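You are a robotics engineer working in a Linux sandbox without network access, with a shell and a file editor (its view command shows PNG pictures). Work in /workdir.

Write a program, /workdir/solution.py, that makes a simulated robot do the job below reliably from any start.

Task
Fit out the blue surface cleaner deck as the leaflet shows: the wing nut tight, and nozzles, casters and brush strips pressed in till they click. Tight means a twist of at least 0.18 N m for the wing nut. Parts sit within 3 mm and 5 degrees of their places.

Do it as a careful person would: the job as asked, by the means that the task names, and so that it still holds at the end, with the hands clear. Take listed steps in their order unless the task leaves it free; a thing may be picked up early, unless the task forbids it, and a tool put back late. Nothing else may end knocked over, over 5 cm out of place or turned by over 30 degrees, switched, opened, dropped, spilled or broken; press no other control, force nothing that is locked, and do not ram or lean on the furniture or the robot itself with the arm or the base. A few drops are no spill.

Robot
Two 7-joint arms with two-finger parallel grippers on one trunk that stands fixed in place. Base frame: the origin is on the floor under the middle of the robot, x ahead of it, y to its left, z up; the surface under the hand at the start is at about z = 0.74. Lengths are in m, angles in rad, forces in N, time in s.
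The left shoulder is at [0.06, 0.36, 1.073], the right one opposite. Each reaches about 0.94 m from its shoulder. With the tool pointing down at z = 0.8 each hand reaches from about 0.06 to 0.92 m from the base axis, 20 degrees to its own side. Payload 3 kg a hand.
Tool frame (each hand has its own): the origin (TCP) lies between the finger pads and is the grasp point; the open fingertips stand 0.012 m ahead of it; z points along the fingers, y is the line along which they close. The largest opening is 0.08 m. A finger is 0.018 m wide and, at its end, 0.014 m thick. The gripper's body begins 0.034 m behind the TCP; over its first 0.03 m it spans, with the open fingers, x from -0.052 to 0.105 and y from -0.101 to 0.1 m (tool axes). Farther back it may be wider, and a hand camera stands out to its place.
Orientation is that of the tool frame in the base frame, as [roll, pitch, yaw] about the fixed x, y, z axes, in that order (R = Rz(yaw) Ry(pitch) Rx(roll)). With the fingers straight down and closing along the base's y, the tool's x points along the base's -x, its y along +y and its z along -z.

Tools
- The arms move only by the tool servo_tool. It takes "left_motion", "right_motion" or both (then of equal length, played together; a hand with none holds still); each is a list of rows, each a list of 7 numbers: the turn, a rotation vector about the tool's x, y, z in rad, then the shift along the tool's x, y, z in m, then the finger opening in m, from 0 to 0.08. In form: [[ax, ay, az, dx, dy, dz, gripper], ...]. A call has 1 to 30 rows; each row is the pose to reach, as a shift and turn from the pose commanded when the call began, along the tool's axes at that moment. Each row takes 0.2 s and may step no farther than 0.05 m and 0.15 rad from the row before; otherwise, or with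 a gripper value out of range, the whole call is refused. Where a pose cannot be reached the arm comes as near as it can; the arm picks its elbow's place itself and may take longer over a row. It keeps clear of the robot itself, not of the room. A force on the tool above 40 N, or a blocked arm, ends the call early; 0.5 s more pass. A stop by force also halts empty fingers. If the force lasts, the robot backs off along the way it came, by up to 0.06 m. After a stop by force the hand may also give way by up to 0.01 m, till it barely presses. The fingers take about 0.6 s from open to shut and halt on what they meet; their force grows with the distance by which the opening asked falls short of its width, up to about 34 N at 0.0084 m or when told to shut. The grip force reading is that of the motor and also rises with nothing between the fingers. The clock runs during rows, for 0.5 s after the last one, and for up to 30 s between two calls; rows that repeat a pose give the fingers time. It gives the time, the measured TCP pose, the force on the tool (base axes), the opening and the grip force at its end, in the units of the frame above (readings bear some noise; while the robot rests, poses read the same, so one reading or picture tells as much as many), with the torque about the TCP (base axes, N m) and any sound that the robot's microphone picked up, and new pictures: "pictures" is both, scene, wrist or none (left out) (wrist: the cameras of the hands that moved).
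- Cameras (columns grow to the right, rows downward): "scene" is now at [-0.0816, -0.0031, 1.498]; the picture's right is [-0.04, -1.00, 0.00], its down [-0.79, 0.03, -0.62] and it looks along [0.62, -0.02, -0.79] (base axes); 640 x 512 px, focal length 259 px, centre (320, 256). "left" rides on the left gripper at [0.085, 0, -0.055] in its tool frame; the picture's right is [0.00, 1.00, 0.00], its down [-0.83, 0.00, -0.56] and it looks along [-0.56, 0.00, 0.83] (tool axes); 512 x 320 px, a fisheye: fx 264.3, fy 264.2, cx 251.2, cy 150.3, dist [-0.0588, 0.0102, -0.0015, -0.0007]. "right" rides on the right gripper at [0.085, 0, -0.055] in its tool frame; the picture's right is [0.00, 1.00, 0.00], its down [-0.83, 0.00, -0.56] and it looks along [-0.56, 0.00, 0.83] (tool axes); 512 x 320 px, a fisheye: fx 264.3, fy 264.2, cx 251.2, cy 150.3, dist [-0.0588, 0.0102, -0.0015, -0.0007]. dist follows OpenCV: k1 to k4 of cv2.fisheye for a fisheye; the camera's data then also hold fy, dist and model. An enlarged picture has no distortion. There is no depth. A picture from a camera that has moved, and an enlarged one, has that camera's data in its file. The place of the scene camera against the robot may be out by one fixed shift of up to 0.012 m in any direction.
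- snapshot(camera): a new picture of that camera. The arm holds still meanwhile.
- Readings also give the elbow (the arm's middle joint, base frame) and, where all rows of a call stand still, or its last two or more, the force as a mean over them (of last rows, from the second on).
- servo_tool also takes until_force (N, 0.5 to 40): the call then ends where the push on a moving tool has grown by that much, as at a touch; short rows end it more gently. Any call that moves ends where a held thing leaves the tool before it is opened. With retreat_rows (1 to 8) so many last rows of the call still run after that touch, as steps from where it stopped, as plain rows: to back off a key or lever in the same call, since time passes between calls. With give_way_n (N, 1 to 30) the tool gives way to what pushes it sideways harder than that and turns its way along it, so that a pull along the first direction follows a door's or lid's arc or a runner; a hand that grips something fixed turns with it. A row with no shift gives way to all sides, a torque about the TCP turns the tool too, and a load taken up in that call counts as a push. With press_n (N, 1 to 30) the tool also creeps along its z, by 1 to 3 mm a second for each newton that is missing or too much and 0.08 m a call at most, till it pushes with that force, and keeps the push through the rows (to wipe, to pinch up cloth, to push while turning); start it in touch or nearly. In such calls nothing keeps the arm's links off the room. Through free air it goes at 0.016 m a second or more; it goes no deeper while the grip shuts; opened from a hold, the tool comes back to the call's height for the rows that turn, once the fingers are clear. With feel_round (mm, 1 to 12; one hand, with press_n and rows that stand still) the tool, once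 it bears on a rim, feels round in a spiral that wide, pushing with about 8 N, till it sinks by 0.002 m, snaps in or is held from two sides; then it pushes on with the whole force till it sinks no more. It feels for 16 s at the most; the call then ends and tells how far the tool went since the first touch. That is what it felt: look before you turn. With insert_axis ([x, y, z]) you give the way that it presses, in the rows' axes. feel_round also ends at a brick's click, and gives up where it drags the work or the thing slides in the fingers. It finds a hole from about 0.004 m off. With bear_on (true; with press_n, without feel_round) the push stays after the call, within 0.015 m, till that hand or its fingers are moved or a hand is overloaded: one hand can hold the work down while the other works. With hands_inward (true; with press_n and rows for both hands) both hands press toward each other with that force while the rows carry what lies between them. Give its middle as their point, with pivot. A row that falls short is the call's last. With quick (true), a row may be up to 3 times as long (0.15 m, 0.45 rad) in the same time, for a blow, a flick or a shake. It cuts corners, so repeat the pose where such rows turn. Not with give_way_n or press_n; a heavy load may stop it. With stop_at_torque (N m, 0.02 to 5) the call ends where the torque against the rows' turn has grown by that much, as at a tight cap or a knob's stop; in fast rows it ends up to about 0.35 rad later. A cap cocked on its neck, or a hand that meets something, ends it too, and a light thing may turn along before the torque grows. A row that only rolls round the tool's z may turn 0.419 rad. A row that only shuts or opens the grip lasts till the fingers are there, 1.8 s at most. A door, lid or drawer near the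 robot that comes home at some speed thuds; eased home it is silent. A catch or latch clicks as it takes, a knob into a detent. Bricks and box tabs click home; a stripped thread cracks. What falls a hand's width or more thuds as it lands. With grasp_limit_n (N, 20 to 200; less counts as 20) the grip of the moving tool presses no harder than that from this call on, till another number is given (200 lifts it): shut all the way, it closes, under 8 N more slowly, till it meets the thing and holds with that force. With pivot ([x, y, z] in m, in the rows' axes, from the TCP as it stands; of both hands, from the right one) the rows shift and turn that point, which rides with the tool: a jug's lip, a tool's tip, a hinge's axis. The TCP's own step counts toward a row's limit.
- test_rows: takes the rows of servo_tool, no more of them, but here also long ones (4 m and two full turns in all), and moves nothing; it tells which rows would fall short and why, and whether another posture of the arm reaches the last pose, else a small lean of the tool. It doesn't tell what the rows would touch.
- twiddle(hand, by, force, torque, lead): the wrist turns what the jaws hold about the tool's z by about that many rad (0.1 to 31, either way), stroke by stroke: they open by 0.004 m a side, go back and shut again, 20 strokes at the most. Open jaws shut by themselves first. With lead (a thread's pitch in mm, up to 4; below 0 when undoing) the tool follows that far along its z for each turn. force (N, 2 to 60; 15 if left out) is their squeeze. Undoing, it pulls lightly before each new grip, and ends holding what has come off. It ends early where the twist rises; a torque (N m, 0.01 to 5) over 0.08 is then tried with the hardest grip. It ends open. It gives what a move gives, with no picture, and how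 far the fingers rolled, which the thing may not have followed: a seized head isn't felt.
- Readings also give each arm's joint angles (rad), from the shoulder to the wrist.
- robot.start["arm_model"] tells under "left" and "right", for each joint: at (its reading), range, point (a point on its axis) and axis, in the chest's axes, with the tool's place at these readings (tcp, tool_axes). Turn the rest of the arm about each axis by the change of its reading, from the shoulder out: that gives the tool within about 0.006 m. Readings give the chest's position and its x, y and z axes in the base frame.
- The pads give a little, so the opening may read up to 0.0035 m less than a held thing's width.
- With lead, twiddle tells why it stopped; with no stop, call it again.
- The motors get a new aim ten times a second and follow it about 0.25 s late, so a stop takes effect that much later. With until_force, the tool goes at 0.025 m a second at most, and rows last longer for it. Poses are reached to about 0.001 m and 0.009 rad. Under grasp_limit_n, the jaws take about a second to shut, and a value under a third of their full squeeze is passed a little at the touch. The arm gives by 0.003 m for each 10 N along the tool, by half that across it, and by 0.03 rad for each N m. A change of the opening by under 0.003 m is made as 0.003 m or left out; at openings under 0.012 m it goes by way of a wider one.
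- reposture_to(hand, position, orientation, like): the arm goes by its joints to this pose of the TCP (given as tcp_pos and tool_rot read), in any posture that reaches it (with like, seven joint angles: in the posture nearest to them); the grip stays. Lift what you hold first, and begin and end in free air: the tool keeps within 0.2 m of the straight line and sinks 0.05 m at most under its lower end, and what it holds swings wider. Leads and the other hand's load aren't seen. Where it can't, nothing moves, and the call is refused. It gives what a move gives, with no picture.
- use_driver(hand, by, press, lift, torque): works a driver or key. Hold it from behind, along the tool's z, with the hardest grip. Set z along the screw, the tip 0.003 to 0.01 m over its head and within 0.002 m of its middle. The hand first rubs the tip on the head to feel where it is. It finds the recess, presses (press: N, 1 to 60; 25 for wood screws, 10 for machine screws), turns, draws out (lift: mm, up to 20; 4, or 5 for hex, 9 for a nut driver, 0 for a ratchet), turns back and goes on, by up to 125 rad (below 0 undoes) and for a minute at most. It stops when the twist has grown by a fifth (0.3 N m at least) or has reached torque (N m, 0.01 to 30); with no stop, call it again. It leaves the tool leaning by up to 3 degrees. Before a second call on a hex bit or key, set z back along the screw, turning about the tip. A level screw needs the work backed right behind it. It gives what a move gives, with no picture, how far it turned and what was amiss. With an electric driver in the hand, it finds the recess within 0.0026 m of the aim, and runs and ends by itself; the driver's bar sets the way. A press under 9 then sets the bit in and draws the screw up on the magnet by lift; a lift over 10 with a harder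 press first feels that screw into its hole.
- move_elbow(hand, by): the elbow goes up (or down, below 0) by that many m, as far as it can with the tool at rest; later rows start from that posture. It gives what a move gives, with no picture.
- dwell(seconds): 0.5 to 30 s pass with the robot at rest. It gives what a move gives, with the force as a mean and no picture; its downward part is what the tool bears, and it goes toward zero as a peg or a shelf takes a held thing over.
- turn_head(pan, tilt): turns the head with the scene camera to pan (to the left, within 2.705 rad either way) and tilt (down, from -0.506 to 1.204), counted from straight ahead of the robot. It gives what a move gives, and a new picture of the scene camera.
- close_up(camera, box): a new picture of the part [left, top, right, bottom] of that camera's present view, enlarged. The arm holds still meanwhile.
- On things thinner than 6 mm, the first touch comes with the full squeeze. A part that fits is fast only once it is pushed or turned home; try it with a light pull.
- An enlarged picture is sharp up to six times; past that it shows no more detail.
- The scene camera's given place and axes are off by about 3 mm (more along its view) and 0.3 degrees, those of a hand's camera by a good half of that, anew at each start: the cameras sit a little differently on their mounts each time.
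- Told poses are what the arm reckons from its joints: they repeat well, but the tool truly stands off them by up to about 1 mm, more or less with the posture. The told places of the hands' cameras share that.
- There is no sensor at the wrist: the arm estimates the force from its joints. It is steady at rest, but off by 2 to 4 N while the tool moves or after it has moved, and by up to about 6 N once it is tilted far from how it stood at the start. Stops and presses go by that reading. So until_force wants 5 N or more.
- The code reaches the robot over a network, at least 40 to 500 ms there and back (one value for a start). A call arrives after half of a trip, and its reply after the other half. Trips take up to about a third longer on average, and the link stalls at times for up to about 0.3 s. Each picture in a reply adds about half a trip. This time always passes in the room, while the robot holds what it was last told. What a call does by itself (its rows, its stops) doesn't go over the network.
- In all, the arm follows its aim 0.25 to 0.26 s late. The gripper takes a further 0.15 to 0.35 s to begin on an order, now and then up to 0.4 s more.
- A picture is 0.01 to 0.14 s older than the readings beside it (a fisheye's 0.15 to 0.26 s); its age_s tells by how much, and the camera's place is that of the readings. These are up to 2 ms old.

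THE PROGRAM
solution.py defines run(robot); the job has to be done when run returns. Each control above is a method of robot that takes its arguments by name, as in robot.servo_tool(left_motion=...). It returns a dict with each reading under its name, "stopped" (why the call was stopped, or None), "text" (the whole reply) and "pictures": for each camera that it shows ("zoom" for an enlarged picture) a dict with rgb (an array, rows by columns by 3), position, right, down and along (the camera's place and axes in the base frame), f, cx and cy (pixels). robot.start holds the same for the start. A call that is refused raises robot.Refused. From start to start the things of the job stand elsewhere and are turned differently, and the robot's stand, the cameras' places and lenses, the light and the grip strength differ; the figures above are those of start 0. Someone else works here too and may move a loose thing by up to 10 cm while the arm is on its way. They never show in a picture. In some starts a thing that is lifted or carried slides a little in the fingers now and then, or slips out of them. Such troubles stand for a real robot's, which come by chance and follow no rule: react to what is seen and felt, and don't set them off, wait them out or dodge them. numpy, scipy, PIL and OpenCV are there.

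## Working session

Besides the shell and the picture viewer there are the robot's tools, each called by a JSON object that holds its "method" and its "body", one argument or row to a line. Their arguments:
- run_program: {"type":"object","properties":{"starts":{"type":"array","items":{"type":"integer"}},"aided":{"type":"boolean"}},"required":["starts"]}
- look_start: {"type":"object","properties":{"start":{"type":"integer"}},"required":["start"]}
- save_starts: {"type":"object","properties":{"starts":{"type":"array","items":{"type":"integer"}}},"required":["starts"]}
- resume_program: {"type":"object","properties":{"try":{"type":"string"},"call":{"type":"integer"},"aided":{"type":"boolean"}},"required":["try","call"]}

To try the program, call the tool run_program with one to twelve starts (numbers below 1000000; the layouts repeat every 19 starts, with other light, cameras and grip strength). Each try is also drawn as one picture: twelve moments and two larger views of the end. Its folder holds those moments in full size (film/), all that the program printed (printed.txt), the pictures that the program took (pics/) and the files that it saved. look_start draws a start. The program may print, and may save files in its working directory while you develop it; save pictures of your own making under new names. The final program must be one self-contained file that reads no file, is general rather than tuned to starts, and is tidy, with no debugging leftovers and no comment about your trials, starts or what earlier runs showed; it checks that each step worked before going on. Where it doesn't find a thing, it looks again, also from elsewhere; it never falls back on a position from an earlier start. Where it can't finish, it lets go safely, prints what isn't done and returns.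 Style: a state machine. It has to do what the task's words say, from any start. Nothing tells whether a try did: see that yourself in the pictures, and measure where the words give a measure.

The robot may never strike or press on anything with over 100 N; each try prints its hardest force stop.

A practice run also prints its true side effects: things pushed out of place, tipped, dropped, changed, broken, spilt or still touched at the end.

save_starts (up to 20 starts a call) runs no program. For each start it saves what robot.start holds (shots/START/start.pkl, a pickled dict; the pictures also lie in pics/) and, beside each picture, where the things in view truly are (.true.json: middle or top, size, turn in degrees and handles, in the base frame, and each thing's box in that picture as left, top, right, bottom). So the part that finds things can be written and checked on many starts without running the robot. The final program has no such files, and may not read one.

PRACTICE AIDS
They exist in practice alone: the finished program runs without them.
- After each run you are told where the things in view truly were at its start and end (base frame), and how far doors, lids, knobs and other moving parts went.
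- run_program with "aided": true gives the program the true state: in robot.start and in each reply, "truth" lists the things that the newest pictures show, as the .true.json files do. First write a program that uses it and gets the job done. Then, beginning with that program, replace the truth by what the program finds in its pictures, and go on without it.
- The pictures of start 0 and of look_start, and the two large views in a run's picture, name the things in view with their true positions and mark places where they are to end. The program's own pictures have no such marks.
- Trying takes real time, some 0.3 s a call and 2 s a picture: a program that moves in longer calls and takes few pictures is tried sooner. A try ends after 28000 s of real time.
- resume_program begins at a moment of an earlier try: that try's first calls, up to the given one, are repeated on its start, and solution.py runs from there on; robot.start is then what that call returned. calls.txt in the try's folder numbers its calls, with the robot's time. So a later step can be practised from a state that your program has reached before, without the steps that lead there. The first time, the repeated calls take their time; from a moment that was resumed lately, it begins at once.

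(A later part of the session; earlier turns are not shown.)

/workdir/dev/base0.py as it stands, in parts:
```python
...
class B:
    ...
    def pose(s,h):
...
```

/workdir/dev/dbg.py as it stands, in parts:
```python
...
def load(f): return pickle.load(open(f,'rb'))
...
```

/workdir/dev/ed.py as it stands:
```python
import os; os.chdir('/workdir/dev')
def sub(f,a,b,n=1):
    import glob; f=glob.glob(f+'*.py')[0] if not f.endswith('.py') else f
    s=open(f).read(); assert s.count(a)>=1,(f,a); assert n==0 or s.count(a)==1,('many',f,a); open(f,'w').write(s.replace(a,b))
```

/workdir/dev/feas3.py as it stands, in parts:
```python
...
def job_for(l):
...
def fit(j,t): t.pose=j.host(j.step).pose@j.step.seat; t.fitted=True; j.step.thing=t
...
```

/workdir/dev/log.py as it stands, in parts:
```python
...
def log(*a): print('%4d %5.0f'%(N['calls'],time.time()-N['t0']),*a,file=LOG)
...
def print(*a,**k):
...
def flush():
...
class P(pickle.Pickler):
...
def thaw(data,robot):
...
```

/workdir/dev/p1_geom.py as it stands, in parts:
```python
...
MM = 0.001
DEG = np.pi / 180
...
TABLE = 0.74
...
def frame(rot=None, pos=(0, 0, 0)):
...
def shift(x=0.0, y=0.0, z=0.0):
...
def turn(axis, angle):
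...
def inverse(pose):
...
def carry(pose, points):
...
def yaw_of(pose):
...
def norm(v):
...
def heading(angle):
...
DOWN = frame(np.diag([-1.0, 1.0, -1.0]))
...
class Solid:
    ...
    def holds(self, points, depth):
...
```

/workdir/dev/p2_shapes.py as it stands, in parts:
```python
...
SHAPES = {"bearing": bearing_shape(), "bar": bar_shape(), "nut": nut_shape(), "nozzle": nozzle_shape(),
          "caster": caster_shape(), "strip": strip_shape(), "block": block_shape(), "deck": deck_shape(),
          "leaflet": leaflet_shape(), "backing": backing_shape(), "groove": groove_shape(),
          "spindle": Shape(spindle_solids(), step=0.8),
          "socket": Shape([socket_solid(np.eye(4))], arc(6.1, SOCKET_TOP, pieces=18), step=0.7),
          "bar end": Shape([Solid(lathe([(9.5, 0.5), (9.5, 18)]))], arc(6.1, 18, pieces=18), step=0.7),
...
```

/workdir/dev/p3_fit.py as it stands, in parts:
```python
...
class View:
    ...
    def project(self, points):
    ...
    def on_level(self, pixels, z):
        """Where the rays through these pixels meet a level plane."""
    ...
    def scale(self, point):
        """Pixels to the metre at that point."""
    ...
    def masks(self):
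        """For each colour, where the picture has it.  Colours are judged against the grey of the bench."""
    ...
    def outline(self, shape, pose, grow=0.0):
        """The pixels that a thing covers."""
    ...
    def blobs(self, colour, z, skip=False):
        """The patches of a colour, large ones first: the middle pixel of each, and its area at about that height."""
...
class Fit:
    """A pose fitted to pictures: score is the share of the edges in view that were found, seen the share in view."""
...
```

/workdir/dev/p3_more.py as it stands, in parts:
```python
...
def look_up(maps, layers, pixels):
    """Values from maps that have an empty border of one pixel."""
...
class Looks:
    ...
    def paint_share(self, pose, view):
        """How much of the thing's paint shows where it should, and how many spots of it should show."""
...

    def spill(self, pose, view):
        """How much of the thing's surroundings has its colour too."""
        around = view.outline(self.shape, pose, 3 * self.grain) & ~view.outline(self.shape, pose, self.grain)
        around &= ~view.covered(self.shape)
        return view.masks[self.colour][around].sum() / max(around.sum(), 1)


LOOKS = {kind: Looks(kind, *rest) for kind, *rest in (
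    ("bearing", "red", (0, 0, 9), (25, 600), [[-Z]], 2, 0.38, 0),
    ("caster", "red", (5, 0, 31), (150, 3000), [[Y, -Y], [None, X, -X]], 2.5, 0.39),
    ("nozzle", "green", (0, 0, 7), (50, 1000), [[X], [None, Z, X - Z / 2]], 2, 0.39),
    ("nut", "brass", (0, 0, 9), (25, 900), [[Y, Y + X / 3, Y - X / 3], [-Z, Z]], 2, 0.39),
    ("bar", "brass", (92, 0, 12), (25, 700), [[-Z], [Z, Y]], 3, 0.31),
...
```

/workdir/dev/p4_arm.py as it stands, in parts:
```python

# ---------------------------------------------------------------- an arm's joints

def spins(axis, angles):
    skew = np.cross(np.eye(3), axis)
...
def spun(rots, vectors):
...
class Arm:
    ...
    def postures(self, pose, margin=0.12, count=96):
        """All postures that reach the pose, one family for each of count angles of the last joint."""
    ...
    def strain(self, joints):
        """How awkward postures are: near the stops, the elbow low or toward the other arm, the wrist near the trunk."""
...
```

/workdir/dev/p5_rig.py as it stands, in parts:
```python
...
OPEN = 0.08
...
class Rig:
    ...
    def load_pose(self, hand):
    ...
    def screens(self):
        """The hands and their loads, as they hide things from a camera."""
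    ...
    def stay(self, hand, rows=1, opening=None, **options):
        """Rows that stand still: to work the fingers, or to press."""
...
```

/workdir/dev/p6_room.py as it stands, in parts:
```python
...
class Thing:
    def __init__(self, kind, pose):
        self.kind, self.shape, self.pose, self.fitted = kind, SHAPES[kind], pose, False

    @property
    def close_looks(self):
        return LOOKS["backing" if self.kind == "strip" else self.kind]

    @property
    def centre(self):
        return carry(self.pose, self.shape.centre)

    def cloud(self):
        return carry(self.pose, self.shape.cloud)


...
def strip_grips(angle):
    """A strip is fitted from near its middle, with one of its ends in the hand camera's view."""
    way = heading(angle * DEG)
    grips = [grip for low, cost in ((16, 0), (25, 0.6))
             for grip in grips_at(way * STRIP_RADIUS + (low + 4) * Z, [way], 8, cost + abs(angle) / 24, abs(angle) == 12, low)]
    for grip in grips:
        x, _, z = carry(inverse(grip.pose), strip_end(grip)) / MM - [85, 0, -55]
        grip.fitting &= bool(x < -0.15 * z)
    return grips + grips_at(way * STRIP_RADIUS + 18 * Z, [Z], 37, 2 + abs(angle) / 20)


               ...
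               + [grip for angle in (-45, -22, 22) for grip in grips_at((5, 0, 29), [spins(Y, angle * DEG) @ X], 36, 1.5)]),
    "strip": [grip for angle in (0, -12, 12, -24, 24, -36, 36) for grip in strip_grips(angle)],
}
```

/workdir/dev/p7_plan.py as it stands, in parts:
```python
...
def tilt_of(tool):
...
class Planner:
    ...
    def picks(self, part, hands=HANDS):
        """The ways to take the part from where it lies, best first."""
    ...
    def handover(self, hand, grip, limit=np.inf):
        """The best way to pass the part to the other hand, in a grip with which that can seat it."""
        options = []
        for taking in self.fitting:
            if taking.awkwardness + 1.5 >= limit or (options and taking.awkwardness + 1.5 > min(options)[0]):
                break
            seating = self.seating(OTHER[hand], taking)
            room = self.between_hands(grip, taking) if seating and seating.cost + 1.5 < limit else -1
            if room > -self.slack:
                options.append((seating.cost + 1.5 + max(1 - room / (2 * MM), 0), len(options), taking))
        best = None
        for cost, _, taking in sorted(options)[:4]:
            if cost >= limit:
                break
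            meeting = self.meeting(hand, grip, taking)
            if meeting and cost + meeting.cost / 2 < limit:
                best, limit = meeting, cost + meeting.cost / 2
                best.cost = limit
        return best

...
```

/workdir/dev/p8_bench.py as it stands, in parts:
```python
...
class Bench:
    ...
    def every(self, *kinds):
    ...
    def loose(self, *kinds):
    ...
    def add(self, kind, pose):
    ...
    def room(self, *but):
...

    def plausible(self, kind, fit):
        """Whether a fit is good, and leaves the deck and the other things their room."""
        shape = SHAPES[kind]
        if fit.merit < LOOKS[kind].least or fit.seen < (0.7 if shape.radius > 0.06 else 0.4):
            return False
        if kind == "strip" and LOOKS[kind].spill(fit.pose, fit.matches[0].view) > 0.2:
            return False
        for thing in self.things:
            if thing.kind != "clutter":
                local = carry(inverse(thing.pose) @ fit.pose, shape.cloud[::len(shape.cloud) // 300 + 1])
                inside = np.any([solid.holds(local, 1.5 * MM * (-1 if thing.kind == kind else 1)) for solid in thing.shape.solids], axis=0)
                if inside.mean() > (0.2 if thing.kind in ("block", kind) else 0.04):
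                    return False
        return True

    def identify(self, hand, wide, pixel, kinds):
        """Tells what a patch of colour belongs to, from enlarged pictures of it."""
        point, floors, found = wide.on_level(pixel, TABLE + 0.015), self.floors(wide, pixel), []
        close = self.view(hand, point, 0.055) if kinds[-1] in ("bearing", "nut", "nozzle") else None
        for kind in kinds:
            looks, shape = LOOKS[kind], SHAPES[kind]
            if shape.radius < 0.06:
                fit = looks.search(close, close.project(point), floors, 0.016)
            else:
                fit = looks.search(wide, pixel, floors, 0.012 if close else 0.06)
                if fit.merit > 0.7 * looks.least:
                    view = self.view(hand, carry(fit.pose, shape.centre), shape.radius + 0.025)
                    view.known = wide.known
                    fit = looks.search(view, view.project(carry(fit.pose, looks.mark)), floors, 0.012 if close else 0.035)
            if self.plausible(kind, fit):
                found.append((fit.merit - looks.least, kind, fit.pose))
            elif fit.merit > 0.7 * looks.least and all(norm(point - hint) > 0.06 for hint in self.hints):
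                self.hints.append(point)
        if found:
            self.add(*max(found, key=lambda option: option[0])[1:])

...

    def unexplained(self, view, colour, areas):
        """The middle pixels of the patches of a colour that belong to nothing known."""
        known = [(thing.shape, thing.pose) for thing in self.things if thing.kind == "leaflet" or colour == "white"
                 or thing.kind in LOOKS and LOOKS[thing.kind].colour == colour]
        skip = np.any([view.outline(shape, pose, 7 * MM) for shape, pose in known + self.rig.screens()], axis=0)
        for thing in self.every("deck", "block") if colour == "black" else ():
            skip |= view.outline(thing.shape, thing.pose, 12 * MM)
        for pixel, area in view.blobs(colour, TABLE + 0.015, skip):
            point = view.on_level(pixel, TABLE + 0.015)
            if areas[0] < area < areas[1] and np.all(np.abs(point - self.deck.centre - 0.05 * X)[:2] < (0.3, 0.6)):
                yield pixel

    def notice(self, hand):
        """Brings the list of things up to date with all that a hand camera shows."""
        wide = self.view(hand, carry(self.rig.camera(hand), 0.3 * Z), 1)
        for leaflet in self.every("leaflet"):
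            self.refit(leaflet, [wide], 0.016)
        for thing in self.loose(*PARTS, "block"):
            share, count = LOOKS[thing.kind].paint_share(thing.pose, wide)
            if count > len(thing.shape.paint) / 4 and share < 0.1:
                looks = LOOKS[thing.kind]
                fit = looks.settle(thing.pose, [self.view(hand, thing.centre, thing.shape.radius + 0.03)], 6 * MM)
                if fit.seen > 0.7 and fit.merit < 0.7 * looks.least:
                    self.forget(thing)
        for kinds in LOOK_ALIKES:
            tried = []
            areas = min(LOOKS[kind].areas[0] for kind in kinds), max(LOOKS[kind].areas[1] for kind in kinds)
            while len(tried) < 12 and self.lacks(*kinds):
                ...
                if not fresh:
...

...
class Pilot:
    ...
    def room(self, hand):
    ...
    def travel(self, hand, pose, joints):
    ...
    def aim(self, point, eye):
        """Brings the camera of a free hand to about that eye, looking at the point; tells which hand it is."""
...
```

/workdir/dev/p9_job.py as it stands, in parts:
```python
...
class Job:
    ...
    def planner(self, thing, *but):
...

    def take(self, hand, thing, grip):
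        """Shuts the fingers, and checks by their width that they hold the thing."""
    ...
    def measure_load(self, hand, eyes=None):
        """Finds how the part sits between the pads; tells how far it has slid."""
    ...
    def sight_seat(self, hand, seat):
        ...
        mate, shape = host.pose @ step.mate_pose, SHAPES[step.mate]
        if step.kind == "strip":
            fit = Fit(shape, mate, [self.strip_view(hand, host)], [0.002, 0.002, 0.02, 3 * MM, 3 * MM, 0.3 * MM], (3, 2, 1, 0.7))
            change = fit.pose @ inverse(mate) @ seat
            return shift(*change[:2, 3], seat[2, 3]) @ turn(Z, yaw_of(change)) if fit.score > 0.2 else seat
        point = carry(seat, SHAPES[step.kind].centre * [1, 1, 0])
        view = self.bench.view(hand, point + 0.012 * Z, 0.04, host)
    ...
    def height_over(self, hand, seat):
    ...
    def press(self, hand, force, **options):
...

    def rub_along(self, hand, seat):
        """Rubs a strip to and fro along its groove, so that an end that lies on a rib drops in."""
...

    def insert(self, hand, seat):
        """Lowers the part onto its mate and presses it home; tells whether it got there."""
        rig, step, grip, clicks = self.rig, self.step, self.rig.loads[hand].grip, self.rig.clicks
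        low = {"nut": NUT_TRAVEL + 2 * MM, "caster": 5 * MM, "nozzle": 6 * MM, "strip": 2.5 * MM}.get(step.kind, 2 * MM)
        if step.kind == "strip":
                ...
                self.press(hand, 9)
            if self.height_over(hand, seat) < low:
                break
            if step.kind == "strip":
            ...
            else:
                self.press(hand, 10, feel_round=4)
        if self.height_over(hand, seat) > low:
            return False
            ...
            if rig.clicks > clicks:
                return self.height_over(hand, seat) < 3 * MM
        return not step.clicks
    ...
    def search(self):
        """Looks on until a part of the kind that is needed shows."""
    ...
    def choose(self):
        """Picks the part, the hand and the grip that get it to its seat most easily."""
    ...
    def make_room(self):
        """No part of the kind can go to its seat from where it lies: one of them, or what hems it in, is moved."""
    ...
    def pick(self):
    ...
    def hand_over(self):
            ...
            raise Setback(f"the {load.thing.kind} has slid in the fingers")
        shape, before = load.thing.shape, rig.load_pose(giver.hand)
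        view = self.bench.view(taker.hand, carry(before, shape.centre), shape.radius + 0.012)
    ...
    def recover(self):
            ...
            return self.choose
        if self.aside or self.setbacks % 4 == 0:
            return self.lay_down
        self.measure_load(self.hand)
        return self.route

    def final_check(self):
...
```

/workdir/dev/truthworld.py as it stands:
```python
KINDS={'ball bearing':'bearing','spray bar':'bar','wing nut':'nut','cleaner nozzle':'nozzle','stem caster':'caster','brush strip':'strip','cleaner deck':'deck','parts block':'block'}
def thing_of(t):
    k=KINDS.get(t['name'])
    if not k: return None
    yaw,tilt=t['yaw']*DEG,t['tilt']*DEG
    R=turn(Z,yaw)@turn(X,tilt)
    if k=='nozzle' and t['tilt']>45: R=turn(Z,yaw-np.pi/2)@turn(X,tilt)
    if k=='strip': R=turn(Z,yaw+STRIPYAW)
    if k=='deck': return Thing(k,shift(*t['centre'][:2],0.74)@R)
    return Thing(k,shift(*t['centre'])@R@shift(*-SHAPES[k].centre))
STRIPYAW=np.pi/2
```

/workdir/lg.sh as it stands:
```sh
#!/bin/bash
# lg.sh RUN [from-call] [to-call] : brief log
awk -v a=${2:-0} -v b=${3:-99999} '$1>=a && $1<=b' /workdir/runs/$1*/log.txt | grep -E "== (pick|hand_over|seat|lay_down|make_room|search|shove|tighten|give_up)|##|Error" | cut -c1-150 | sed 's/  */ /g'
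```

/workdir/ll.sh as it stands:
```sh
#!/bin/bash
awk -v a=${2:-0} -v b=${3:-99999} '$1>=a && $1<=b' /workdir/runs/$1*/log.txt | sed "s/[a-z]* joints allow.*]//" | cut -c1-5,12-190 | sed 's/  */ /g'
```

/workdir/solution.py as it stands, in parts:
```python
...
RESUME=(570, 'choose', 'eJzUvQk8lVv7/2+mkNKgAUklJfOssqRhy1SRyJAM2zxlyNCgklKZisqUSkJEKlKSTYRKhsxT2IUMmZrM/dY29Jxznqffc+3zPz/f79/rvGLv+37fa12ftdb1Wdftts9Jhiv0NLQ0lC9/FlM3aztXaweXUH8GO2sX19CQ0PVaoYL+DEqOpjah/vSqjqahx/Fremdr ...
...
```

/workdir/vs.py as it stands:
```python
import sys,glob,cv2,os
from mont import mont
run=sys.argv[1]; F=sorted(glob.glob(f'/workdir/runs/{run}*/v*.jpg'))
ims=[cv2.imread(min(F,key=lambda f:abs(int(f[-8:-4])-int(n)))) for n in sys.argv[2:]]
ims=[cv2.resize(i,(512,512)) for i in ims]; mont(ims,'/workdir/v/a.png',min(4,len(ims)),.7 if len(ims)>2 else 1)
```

```bash
cd /workdir; ./ll.sh 037_start1 695 765 | cut -c1-150 | grep -E "==|##|in hand|until|view" | uniq | sed 's/stopped in row.*/STOP/; s/ j7 [-0-9.]*//; s/servo //; s/dt [0-9.]* //' | head -50; python vs.py 037_start1 699 700 708 709 710 704
```

```text
 700 in hand [-4.2 0.2 0.8] [-0.2 0.2 0.4]
 700 view 699 backing 0.46/0.46/0.84 [ 0.441 -0.025 0.979]
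 700 view 700 backing 0.46/0.46/0.84 [ 0.441 -0.025 0.979]
 703 ## hand_over: the strip has slid in the fingers
 703 == recover
 704 in hand [ 12.3 -0. -10.1] [-0.6 -0.8 -0.2]
 704 view 704 backing 0.62/0.62/0.81 [ 0.436 -0.011 0.983]
 704 == route
 704 == hand_over cost 4.7 spot [125.0, -27.0, 29.0] w 8
 709 in hand [-0.1 0.1 0.2] [-0.1 -0. -0.1]
 710 view 708 backing 0.45/0.45/0.74 [ 0.444 -0.036 0.967]
 710 view 709 backing 0.45/0.45/0.74 [ 0.444 -0.036 0.967]
 710 view 710 strip 0.07/0.07/0.78 [ 0.439 -0.021 0.971]
 712 r {'until_force': 10} [0.4494, -0.0548, 0.9885] F [0.1, -4.3, 4.1] Tz 0.15 w 0.0204 
 717 ## hand_over: the right hand did not get hold of the strip
 717 == recover
 718 in hand [2.1 0. 2.5] [ 0.9 6. -0.4]
 718 view 718 backing 0.58/0.58/0.86 [ 0.438 -0.02 0.969]
 718 == route
 718 == hand_over cost 3.3 spot [125.0, -27.0, 29.0] w 8
 725 in hand [-0.2 0.2 0.4] [ 0.1 -0.3 -0.2]
 726 view 724 backing 0.47/0.47/0.78 [ 0.443 -0.035 0.966]
 726 view 725 backing 0.47/0.47/0.78 [ 0.443 -0.035 0.966]
 726 view 726 strip 0.06/0.06/0.78 [ 0.438 -0.021 0.971]
 728 r {'until_force': 10} [0.4477, -0.0545, 0.987] F [-0.1, -3.7, 4.8] Tz 0.08 w 0.0199 
 734 ## hand_over: the right hand did not get hold of the strip
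 734 == recover
 735 in hand [4.2 0.1 4.2] [-0.8 2.8 0.4]
 735 view 735 backing 0.64/0.64/0.87 [ 0.437 -0.019 0.966]
 735 == route
 735 == hand_over cost 3.3 spot [125.0, -27.0, 20.0] w 8
 742 in hand [-10.7 0.3 10. ] [ 0.4 0.7 -0.1]
 742 view 741 backing 0.55/0.55/0.79 [ 0.443 -0.035 0.973]
 742 view 742 backing 0.55/0.55/0.79 [ 0.443 -0.035 0.973]
 745 ## hand_over: the strip has slid in the fingers
 745 == recover
 745 == lay_down
 749 l {'until_force': 6} [0.5632, 0.2583, 0.7706] F [1.0, -0.3, -1.0] Tz -0.08 w 0.0076 STOP
 758 view 757 strip 0.96/0.96/1.00 leaflet 0.40/1.00/0.20 [0.503 0.218 0.758]
 758 view 758 strip 0.97/0.97/1.00 [0.503 0.218 0.758]
 758 == choose
 758 == pick strip left tilt 0 cost 0.5 at [0.533, 0.219, 0.768] spot [125.0, 27.0, 20.0] w 8 
 761 view 761 strip 0.63/0.63/1.00 [0.501 0.218 0.758]
 763 l {'until_force': 10} [0.5315, 0.219, 0.7682] F [0.0, -0.5, -2.3] Tz 0.06 w 0.0241 
 765 == route
 765 == seat strip left tilt 0 cost 0.7 at [0.34, -0.047, 0.837] spot [125.0, 27.0, 20.0] w 8 
```

View /workdir/v/a.png

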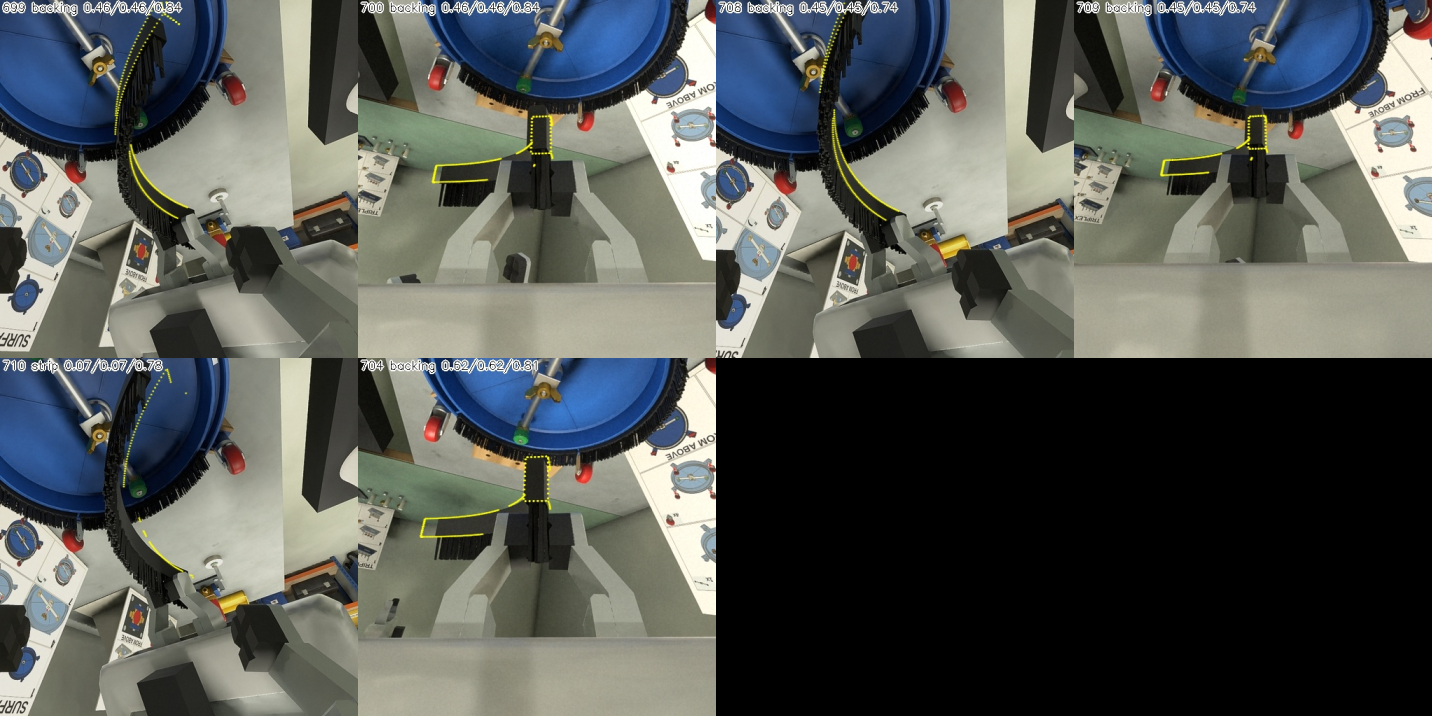

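```bash
cd /workdir/dev; python - <<'E'
from ed import *
s=open('p9_job.py').read()
a=s.index('    def rub_along'); b=s.index('    def insert(')
open('p9_job.py','w').write(s[:a]+s[b:])
sub('p9','''            if step.kind == "strip":
                self.rub_along(hand, seat)
            else:
                self.press(hand, 10, feel_round=4)
''','''            self.press(hand, 10, feel_round=4)
''')
sub('p9','''            if self.height_over(hand, seat) < low:
                break''','''            if self.height_over(hand, seat) < low or step.kind == "strip":
                break''')
sub('p9','''"strip": 2.5 * MM}''','''"strip": 4.5 * MM}''')
sub('p9','''return self.height_over(hand, seat) < 3 * MM''','''return self.height_over(hand, seat) < 4 * MM''')
sub('p9','''        if self.aside or self.setbacks % 4 == 0:
            return self.lay_down
        self.measure_load(self.hand)
        return self.route
''','''        return self.lay_down if self.aside or self.setbacks % 4 == 0 else self.route
''')
sub('p9','''        shape, before = load.thing.shape, rig.load_pose(giver.hand)''','''        shape, before = load.thing.close_looks.shape, rig.load_pose(giver.hand)''')
sub('p6','''cost + abs(angle) / 24, abs(angle) == 12, low)]''','''cost + abs(angle) / 22, abs(angle) == 11, low)]''')
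sub('p6','''(0, -12, 12, -24, 24, -36, 36)''','''(0, -11, 11, -22, 22, -33, 33)''')
sub('p7','''        options = []
        for taking in self.fitting:''','''        options = []
        for taking in self.fitting if self.kind != "strip" or tilt_of(grip.pose) > 62 * DEG else ():''')
sub('p7','''"""The best way to pass the part to the other hand, in a grip with which that can seat it."""''','''"""The best way to pass the part to the other hand, in a grip with which that can seat it.

        A strip that is held from its top is not passed: it is taken anew from the bench more surely.
        """''')
E
cd ..; cat > /tmp/a.py <<'E'
import sys; L=list(map(int,sys.argv[1:])); sys.argv=['x']
exec(open('/workdir/dev/feas3.py').read())
for l in L:
    j=job_for(l); out=[]; t0=time.time()
    for j.step in j.steps:
        if j.step.kind!='strip': j.thing=j.bench.loose(j.step.kind)[0]; fit(j,j.thing); continue
        j.pilot.failed=[]; s=j.choose()
        if s.__name__=='pick': out.append('S%.1f'%j.visit.cost)
        else:
            s=j.make_room()
            if s.__name__=='pick': out.append('[aside %.0f]'%j.visit.cost)
            else:
                j.thing=j.bench.loose(j.step.kind)[0]; out.append('!! %s yaw %.0f'%((j.thing.centre-j.bench.deck.centre)[:2].round(3),yaw_of(j.thing.pose)/DEG))
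        fit(j,j.thing)
    print(l,*out,'%.0fs'%(time.time()-t0),flush=True)
E
(python /tmp/a.py 0 1 2 3 4 5 6 7 8 9 > /tmp/o1 &  python /tmp/a.py 10 11 12 13 14 15 16 17 18 > /tmp/o2; wait); cat /tmp/o1 /tmp/o2
```

```text
0 S0.6 S0.6 S0.6 [aside 3] 22s
1 S1.0 S0.7 S1.2 [aside 1] 22s
2 S0.6 S0.5 S0.7 [aside 2] 35s
3 S0.6 S0.5 S0.6 !! [-0.008  0.181] yaw 86 41s
4 [aside 0] S0.6 S0.5 [aside 1] 50s
5 S0.5 S0.6 S0.5 !! [0.024 0.178] yaw 91 49s
6 S0.6 S0.5 S0.5 [aside 2] 45s
7 S0.9 S0.9 S1.1 [aside 6] 28s
8 S0.5 S0.5 S0.5 [aside 1] 44s
9 S0.6 S0.6 S0.6 [aside 1] 43s
10 S0.5 S0.5 S0.8 [aside 3] 19s
11 S0.6 S0.6 S0.7 [aside 2] 21s
12 S0.5 S0.5 S0.5 !! [0.003 0.187] yaw 91 40s
13 S0.5 S0.5 S0.6 [aside 7] 40s
14 S1.0 S0.7 S0.8 [aside 4] 30s
15 S0.5 S0.5 S0.5 [aside 2] 43s
16 S0.5 S0.5 S0.5 [aside 1] 36s
17 S0.5 S0.5 S0.6 [aside 2] 38s
18 S0.6 S0.8 S0.9 [aside 2] 44s
```

```bash
cd /workdir; python - <<'E'
import glob,re
for f in sorted(glob.glob('runs/0[23]*/log.txt')):
    L=open(f).read().split('\n'); grasps=0
    for i,l in enumerate(L):
        if re.match(r'\s*\d+\s+\d+\s+- ',l): grasps+=1
        if 'left the tool' in l:
            k=i; t=0
            while k>0 and not re.match(r'\s*\d+\s+\d+\s+- ',L[k]):
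                m=re.search(r'dt ([\d.]+)',L[k]); t+=float(m.group(1)) if m else 0; k-=1
            p=re.search(r'\[([^]]*)\] F',l).group(1)
            print(f[5:16],l.split()[0],l.split()[2],'grasp#',grasps,L[k].split('- ')[1][:32],'t %.0f'%t,p,'thud' in ' '.join(L[i:i+3]))
    if grasps>3: print('   ',f[5:16],'grasps',grasps)
E
```

```text
029_start0/ 171 repos grasp# 6  nut [ 0.728 -0.331  0.748] t 7 0.6952, -0.2312, 0.9852 True
    029_start0/ grasps 6
    030_start0/ grasps 8
    030_start9/ grasps 15
    031_start0/ grasps 25
031_start1/ 102 servo grasp# 3  nut [ 0.323 -0.457  0.747] t 2 0.3167, -0.4782, 0.8096 False
    031_start1/ grasps 7
031_start7/ 63 repos grasp# 1  bearing [ 0.581 -0.378  0.745] t 10 0.4649, -0.0191, 0.9797 True
    031_start9/ grasps 4
032_start0/ 58 repos grasp# 1  bearing [ 0.35  -0.113  0.744] t 9 0.5116, -0.0688, 0.9817 True
    032_start1/ grasps 37
032_start11 81 servo grasp# 2  bar [ 0.648 -0.377  0.749] t 4 0.6483, -0.3769, 0.8921 False
032_start11 501 repos grasp# 21  caster [ 0.479 -0.445  0.752] t 8 0.5875, -0.4224, 1.0014 True
    032_start11 grasps 37
    032_start9/ grasps 35
    033_start1/ grasps 7
    034_start1/ grasps 8
    037_start1/ grasps 7
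```

```bash
cd /workdir/dev; python - <<'E'
from ed import *
sub('p3_more','''    def spill(self''','''    def tumble(self, views, strange):
        """Poses of any tilt that put the paint on its colour in the views, and best on the strange pixels of it."""
        chance, middle, maps, seeds = np.random.default_rng(0), self.shape.paint.mean(axis=0), [], []
        paint = chance.permutation(self.shape.paint)[:40] - middle
        for view, mask in zip(views, strange):
            own, other = (cv2.distanceTransform(np.uint8(~m), cv2.DIST_L2, 3) / view.scale(view.on_level(view.size / 2, TABLE))
                          for m in (mask, view.masks[self.colour]))
            maps.append(np.pad(np.sqrt(np.minimum(np.minimum(own, other + 2 * MM), 0.03)) - np.sqrt(0.03), 1)[None])
            for pixels in [np.argwhere(mask)[:, ::-1]] * int(mask.any()):
                seeds.append(view.on_level(chance.choice(pixels, 5000), TABLE + chance.uniform(0, 0.13, (5000, 1))))
        if len(seeds) < 2:
            return []

        def misfit(rots, middles):
            points = paint @ np.swapaxes(rots, 1, 2) + middles[:, None]
            each = np.sort([look_up(far, 0, view.project(points)).mean(axis=1) for far, view in zip(maps, views)], axis=0)
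            return each[:2].sum(axis=0) + 0.3 * each[2:].sum(axis=0) + 20 * np.maximum(TABLE - points[..., 2].min(axis=1), 0)

        rots = Rotation.random(5000 * len(seeds), chance).as_matrix()
        middles = np.concatenate(seeds) - spun(rots, chance.choice(paint, len(rots)))
        misfits = misfit(rots, middles)
        for spread in np.geomspace(0.012, 0.0006, 90):
            best = np.argsort(misfits)[:max(int(0.85 * len(rots)), 100)]
            rots, middles, misfits = rots[best], middles[best], misfits[best]
            turns, shifts = spread * chance.standard_normal((2, len(rots), 3)) * chance.random((2, len(rots), 1))
            trial = Rotation.from_rotvec(1.5 * turns / norm(paint).max()).as_matrix() @ rots, middles + shifts
            better = misfit(*trial) < misfits
            rots[better], middles[better] = trial[0][better], trial[1][better]
            misfits = misfit(rots, middles)
        return [frame(rots[k], middles[k] - rots[k] @ middle) for k in np.argsort(misfits)]

    def anyhow(self, views, strange):
        """Fits of the thing in any pose to views from several sides, the best first."""
        shape, fits = self.shape, []
        leeway = [0.3 if shape.radius < 0.06 else 0.05] * 3 + [4 * MM] * 3
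        for guesses, reaches in ((self.tumble(views, strange), (4, 2.5, 1.5)), (None, (2.5, 1.5, 1))):
            fits = [Fit(shape, guess, views, leeway, reaches) for guess in guesses or [fit.pose for fit in fits[:12]]]
            for fit in fits:
                fit.merit = fit.score * min(0.3 + np.median([self.paint_share(fit.pose, view)[0] for view in views]), 1)
            fits.sort(key=lambda fit: -fit.merit)
        return fits

    def spill(self''')
s=open('p8_bench.py').read()
a=s.index('    def plausible'); b=s.index('    def identify')
s=s[:a]+'''    def has_room(self, kind, pose):
        """Whether a thing at that pose leaves the deck and the other things their room."""
        cloud = SHAPES[kind].cloud
        for thing in self.things:
            if thing.kind != "clutter":
                local = carry(inverse(thing.pose) @ pose, cloud[::len(cloud) // 300 + 1])
                depth = 1.5 * MM * (-1 if thing.kind == kind else 1)
                inside = np.any([solid.holds(local, depth) for solid in thing.shape.solids], axis=0)
                if inside.mean() > (0.2 if thing.kind in ("block", kind) else 0.04):
                    return False
        return True

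    def plausible(self, kind, fit):
        looks = LOOKS[kind]
        if fit.merit < looks.least or fit.seen < (0.7 if looks.shape.radius > 0.06 else 0.4):
            return False
        return self.has_room(kind, fit.pose) and (kind != "strip" or looks.spill(fit.pose, fit.matches[0].view) < 0.2)

'''+s[b:]
a=s.index('    def unexplained'); b=s.index('    def notice')
s=s[:a]+'''    def explained(self, view, colour):
        """The pixels of the hands, and of the known things that bear a colour."""
        known = [(thing.shape, thing.pose) for thing in self.things if thing.kind == "leaflet" or colour == "white"
                 or thing.kind in LOOKS and LOOKS[thing.kind].colour == colour]
        return np.any([view.outline(shape, pose, 7 * MM) for shape, pose in known + self.rig.screens()], axis=0)

    def unexplained(self, view, colour, areas):
        """The middle pixels of the patches of a colour that belong to nothing known."""
        skip = self.explained(view, colour)
        for thing in self.every("deck", "block") if colour == "black" else ():
            skip |= view.outline(thing.shape, thing.pose, 12 * MM)
        for pixel, area in view.blobs(colour, TABLE + 0.015, skip):
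            point = view.on_level(pixel, TABLE + 0.015)
            if areas[0] < area < areas[1] and np.all(np.abs(point - self.deck.centre - 0.05 * X)[:2] < (0.3, 0.6)):
                yield pixel

    def stray(self, kind, views):
        """The fit of a part that lies anyhow, if views from several sides show one."""
        looks = close_looks(kind)
        strange = [view.masks[looks.colour] & ~self.explained(view, looks.colour) for view in views]
        strange = [cv2.morphologyEx(np.uint8(mask), cv2.MORPH_OPEN, np.ones((2, 2))) > 0 for mask in strange]
        return next((fit for fit in looks.anyhow(views, strange) if self.has_room(kind, fit.pose)), None)

'''+s[b:]
open('p8_bench.py','w').write(s)
sub('p6','''
    @property
    def close_looks(self):
        return LOOKS["backing" if self.kind == "strip" else self.kind]
''','')
sub('p3_more','''

# ---------------------------------------------------------------- an arm's''','''

def close_looks(kind):
    return LOOKS["backing" if kind == "strip" else kind]


# ---------------------------------------------------------------- an arm's''')
sub('p5','load.thing.close_looks','close_looks(load.thing.kind)')
sub('p9','load.thing.close_looks','close_looks(load.thing.kind)',0)
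sub('p9','''    def take(self''','''    def hunt(self, kind, point):
        """Looks from three sides for a part that may lie anyhow, and then again more closely."""
        for radius in (0.2, SHAPES[kind].radius + 0.025):
            views = []
            for aside in (0.12 * Y, -0.12 * X, -0.12 * Y):
                hand = self.pilot.aim(point, point + aside + 0.27 * Z)
                views += [self.bench.view(hand, point, radius)] if hand else []
            fit = self.bench.stray(kind, views)
            if not fit or fit.merit < 0.15:
                return
            point = carry(fit.pose, SHAPES[kind].centre)
        if fit.merit > 0.3:
            self.bench.add(kind, fit.pose)

    def take(self''')
E
cat > x_drop.py <<'E'
# drops each next part over the deck and hunts for it
def exp(s):
    rig=s.rig; rng=np.random.default_rng(SEED); deck=s.bench.deck.pose[:3,3]
    for kind in KINDS:
        s.step=next(x for x in s.steps if x.kind==kind); s.pilot.failed=[]
        things=[t for t in s.bench.loose(kind) if norm((t.centre-deck)[:2])>.2 and not hasattr(t,'dropped')]
        opts=[(p,t) for t in things for p in s.planner(t).picks(t.pose)[:1]]
        if not opts: continue
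        s.visit,s.thing=min(opts,key=lambda o:o[0].cost); s.aside=False
        try: s.pick()
        except Setback as e: print(e); continue
        h=s.hand; at=deck+rng.uniform(.04,.14)*heading(rng.uniform(0,7))+.24*Z
        for k in range(50):
            T=shift(*at)@turn(Z,rng.uniform(0,7))@turn(Y,rng.uniform(-.4,.4))@DOWN; J=rig.arms[h].postures(T)
            if len(J) and rig.arms[h].strain(J).min()<.5: break
        s.pilot.travel(h,T,J[rig.arms[h].strain(J).argmin()]); del rig.loads[h]; rig.stay(h,3,opening=OPEN)
        log('DROP',kind,at); n=len(s.bench.things); P(open('h%04d.pkl'%N['calls'],'wb')).dump(s)
        s.hunt(kind,at*[1,1,0]+(TABLE+.05)*Z); flush()
        for t in s.bench.things[n:]: t.dropped=1
def run2(robot):
    N['calls'],name,data=RESUME; job=thaw(zlib.decompress(base64.b64decode(data)),robot); exp(job)
E
cd ..; ./lg.sh 032_start1/ 2>/dev/null; grep -n "fitted" runs/032_start1/log.txt | cut -c1-60; ls runs/032_start1/s*_next* | head -3;  ls runs/032_start1/s*_choose.pkl | xargs -n1 basename | tr '\n' ' '
```

```text
103:  69   180 ## bearing fitted
137:  90   224 ## bar fitted
287: 203   543 ## nut fitted and tight
350: 246   624 ## nozzle fitted
443: 312   757 ## nozzle fitted
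506: 356   869 ## caster fitted
571: 402   973 ## caster fitted
675: 474  1150 ## caster fitted
767: 539  1280 ## caster fitted
runs/032_start1/s0046_next_step.pkl
runs/032_start1/s0069_next_step.pkl
runs/032_start1/s0090_next_step.pkl
s0046_choose.pkl s0069_choose.pkl s0090_choose.pkl s0096_choose.pkl s0115_choose.pkl s0203_choose.pkl s0246_choose.pkl s0272_choose.pkl s0312_choose.pkl s0356_choose.pkl s0402_choose.pkl s0410_choose.pkl s0432_choose.pkl s0474_choose.pkl s0499_choose.pkl s0539_choose.pkl s0570_choose.pkl s0595_choose.pkl s0620_choose.pkl s0645_choose.pkl s0670_choose.pkl s0695_choose.pkl Traceback (most recent call last):
  File "<stdin>", line 97, in <module>
  File "/workdir/dev/ed.py", line 4, in sub
    s=open(f).read(); assert s.count(a)>=1,(f,a); assert n==0 or s.count(a)==1,('many',f,a); open(f,'w').write(s.replace(a,b))
                             ^^^^^^^^^^^^^
AssertionError: ('p3_more.py', "\n\n# ---------------------------------------------------------------- an arm's")
```

```bash
cd /workdir; ls; wc -l dev/p*.py; cat build.py; cat dev/ed.py; cat dev/off.py
```

```text
build.py
dev
lg.sh
ll.sh
mont.py
pics
runs
shots
solution.py
start0
v
vs.py
   244 dev/p1_geom.py
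   147 dev/p2_shapes.py
   177 dev/p3_fit.py
   199 dev/p3_more.py
   116 dev/p4_arm.py
   148 dev/p5_rig.py
   178 dev/p6_room.py
   263 dev/p7_plan.py
   365 dev/p8_bench.py
   481 dev/p9_job.py
  2318 total
"""build.py            -> clean solution; build.py log [stop=state] [resume=path/sNNNN_state.pkl] [file.py]"""
import glob,sys,os,zlib,base64
text=''.join(open(p).read() for p in sorted(glob.glob('/workdir/dev/p[0-9]*.py')))
for a in sys.argv[1:]:
    if a=='log': text+=open('/workdir/dev/log.py').read()
    elif a.startswith('stop='): text+='\nSTOP=%r\n'%(tuple(a[5:].split(',')),)
    elif a.startswith('resume='):
        b=os.path.basename(a[7:]); text+='\nRESUME=%r\n'%((int(b[1:5]),b[6:-4].rstrip('2'),base64.b64encode(zlib.compress(open(a[7:],'rb').read())).decode()),)
    else: text+=open('/workdir/dev/'+a).read()
compile(text,'solution.py','exec'); open('/workdir/solution.py','w').write(text)
import os; os.chdir('/workdir/dev')
def sub(f,a,b,n=1):
    import glob; f=glob.glob(f+'*.py')[0] if not f.endswith('.py') else f
    s=open(f).read(); assert s.count(a)>=1,(f,a); assert n==0 or s.count(a)==1,('many',f,a); open(f,'w').write(s.replace(a,b))
import glob,os,sys,pickle,time
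_cwd=os.getcwd(); os.makedirs('/tmp/off',exist_ok=True); os.chdir('/tmp/off')
for _f in sorted(glob.glob('/workdir/dev/p[0-9]*.py')): exec(compile(open(_f).read(),_f,'exec'))
_src=open('/workdir/dev/log.py').read()
exec(_src[:_src.index('@wrap(Fit')]); exec(_src[_src.index('class P('):_src.index('STATES=')])
print=_print; os.chdir(_cwd); sys.path.insert(0,'/workdir')
from mont import mont
class Robot:
    class Refused(Exception): pass
def state(run,n):
    f=sorted(glob.glob(f'/workdir/runs/{run}*/s{n:04d}_*.pkl' if isinstance(n,int) else f'/workdir/runs/{run}*/s{n}*.pkl'),key=len)[0]; return thaw(open(f,'rb').read(),Robot())
def getview(run,n):
    d=pickle.load(open(glob.glob(f'/workdir/runs/{run}*/v{n:04d}.pkl')[0],'rb')); d['rgb']=cv2.imdecode(d['png'],1)
    v=View(d,d['pose'],[(SHAPES[s] if isinstance(s,str) else hand_shape(s),p) for s,p in d['screens']]); v.fits=d['fits']; return v
```

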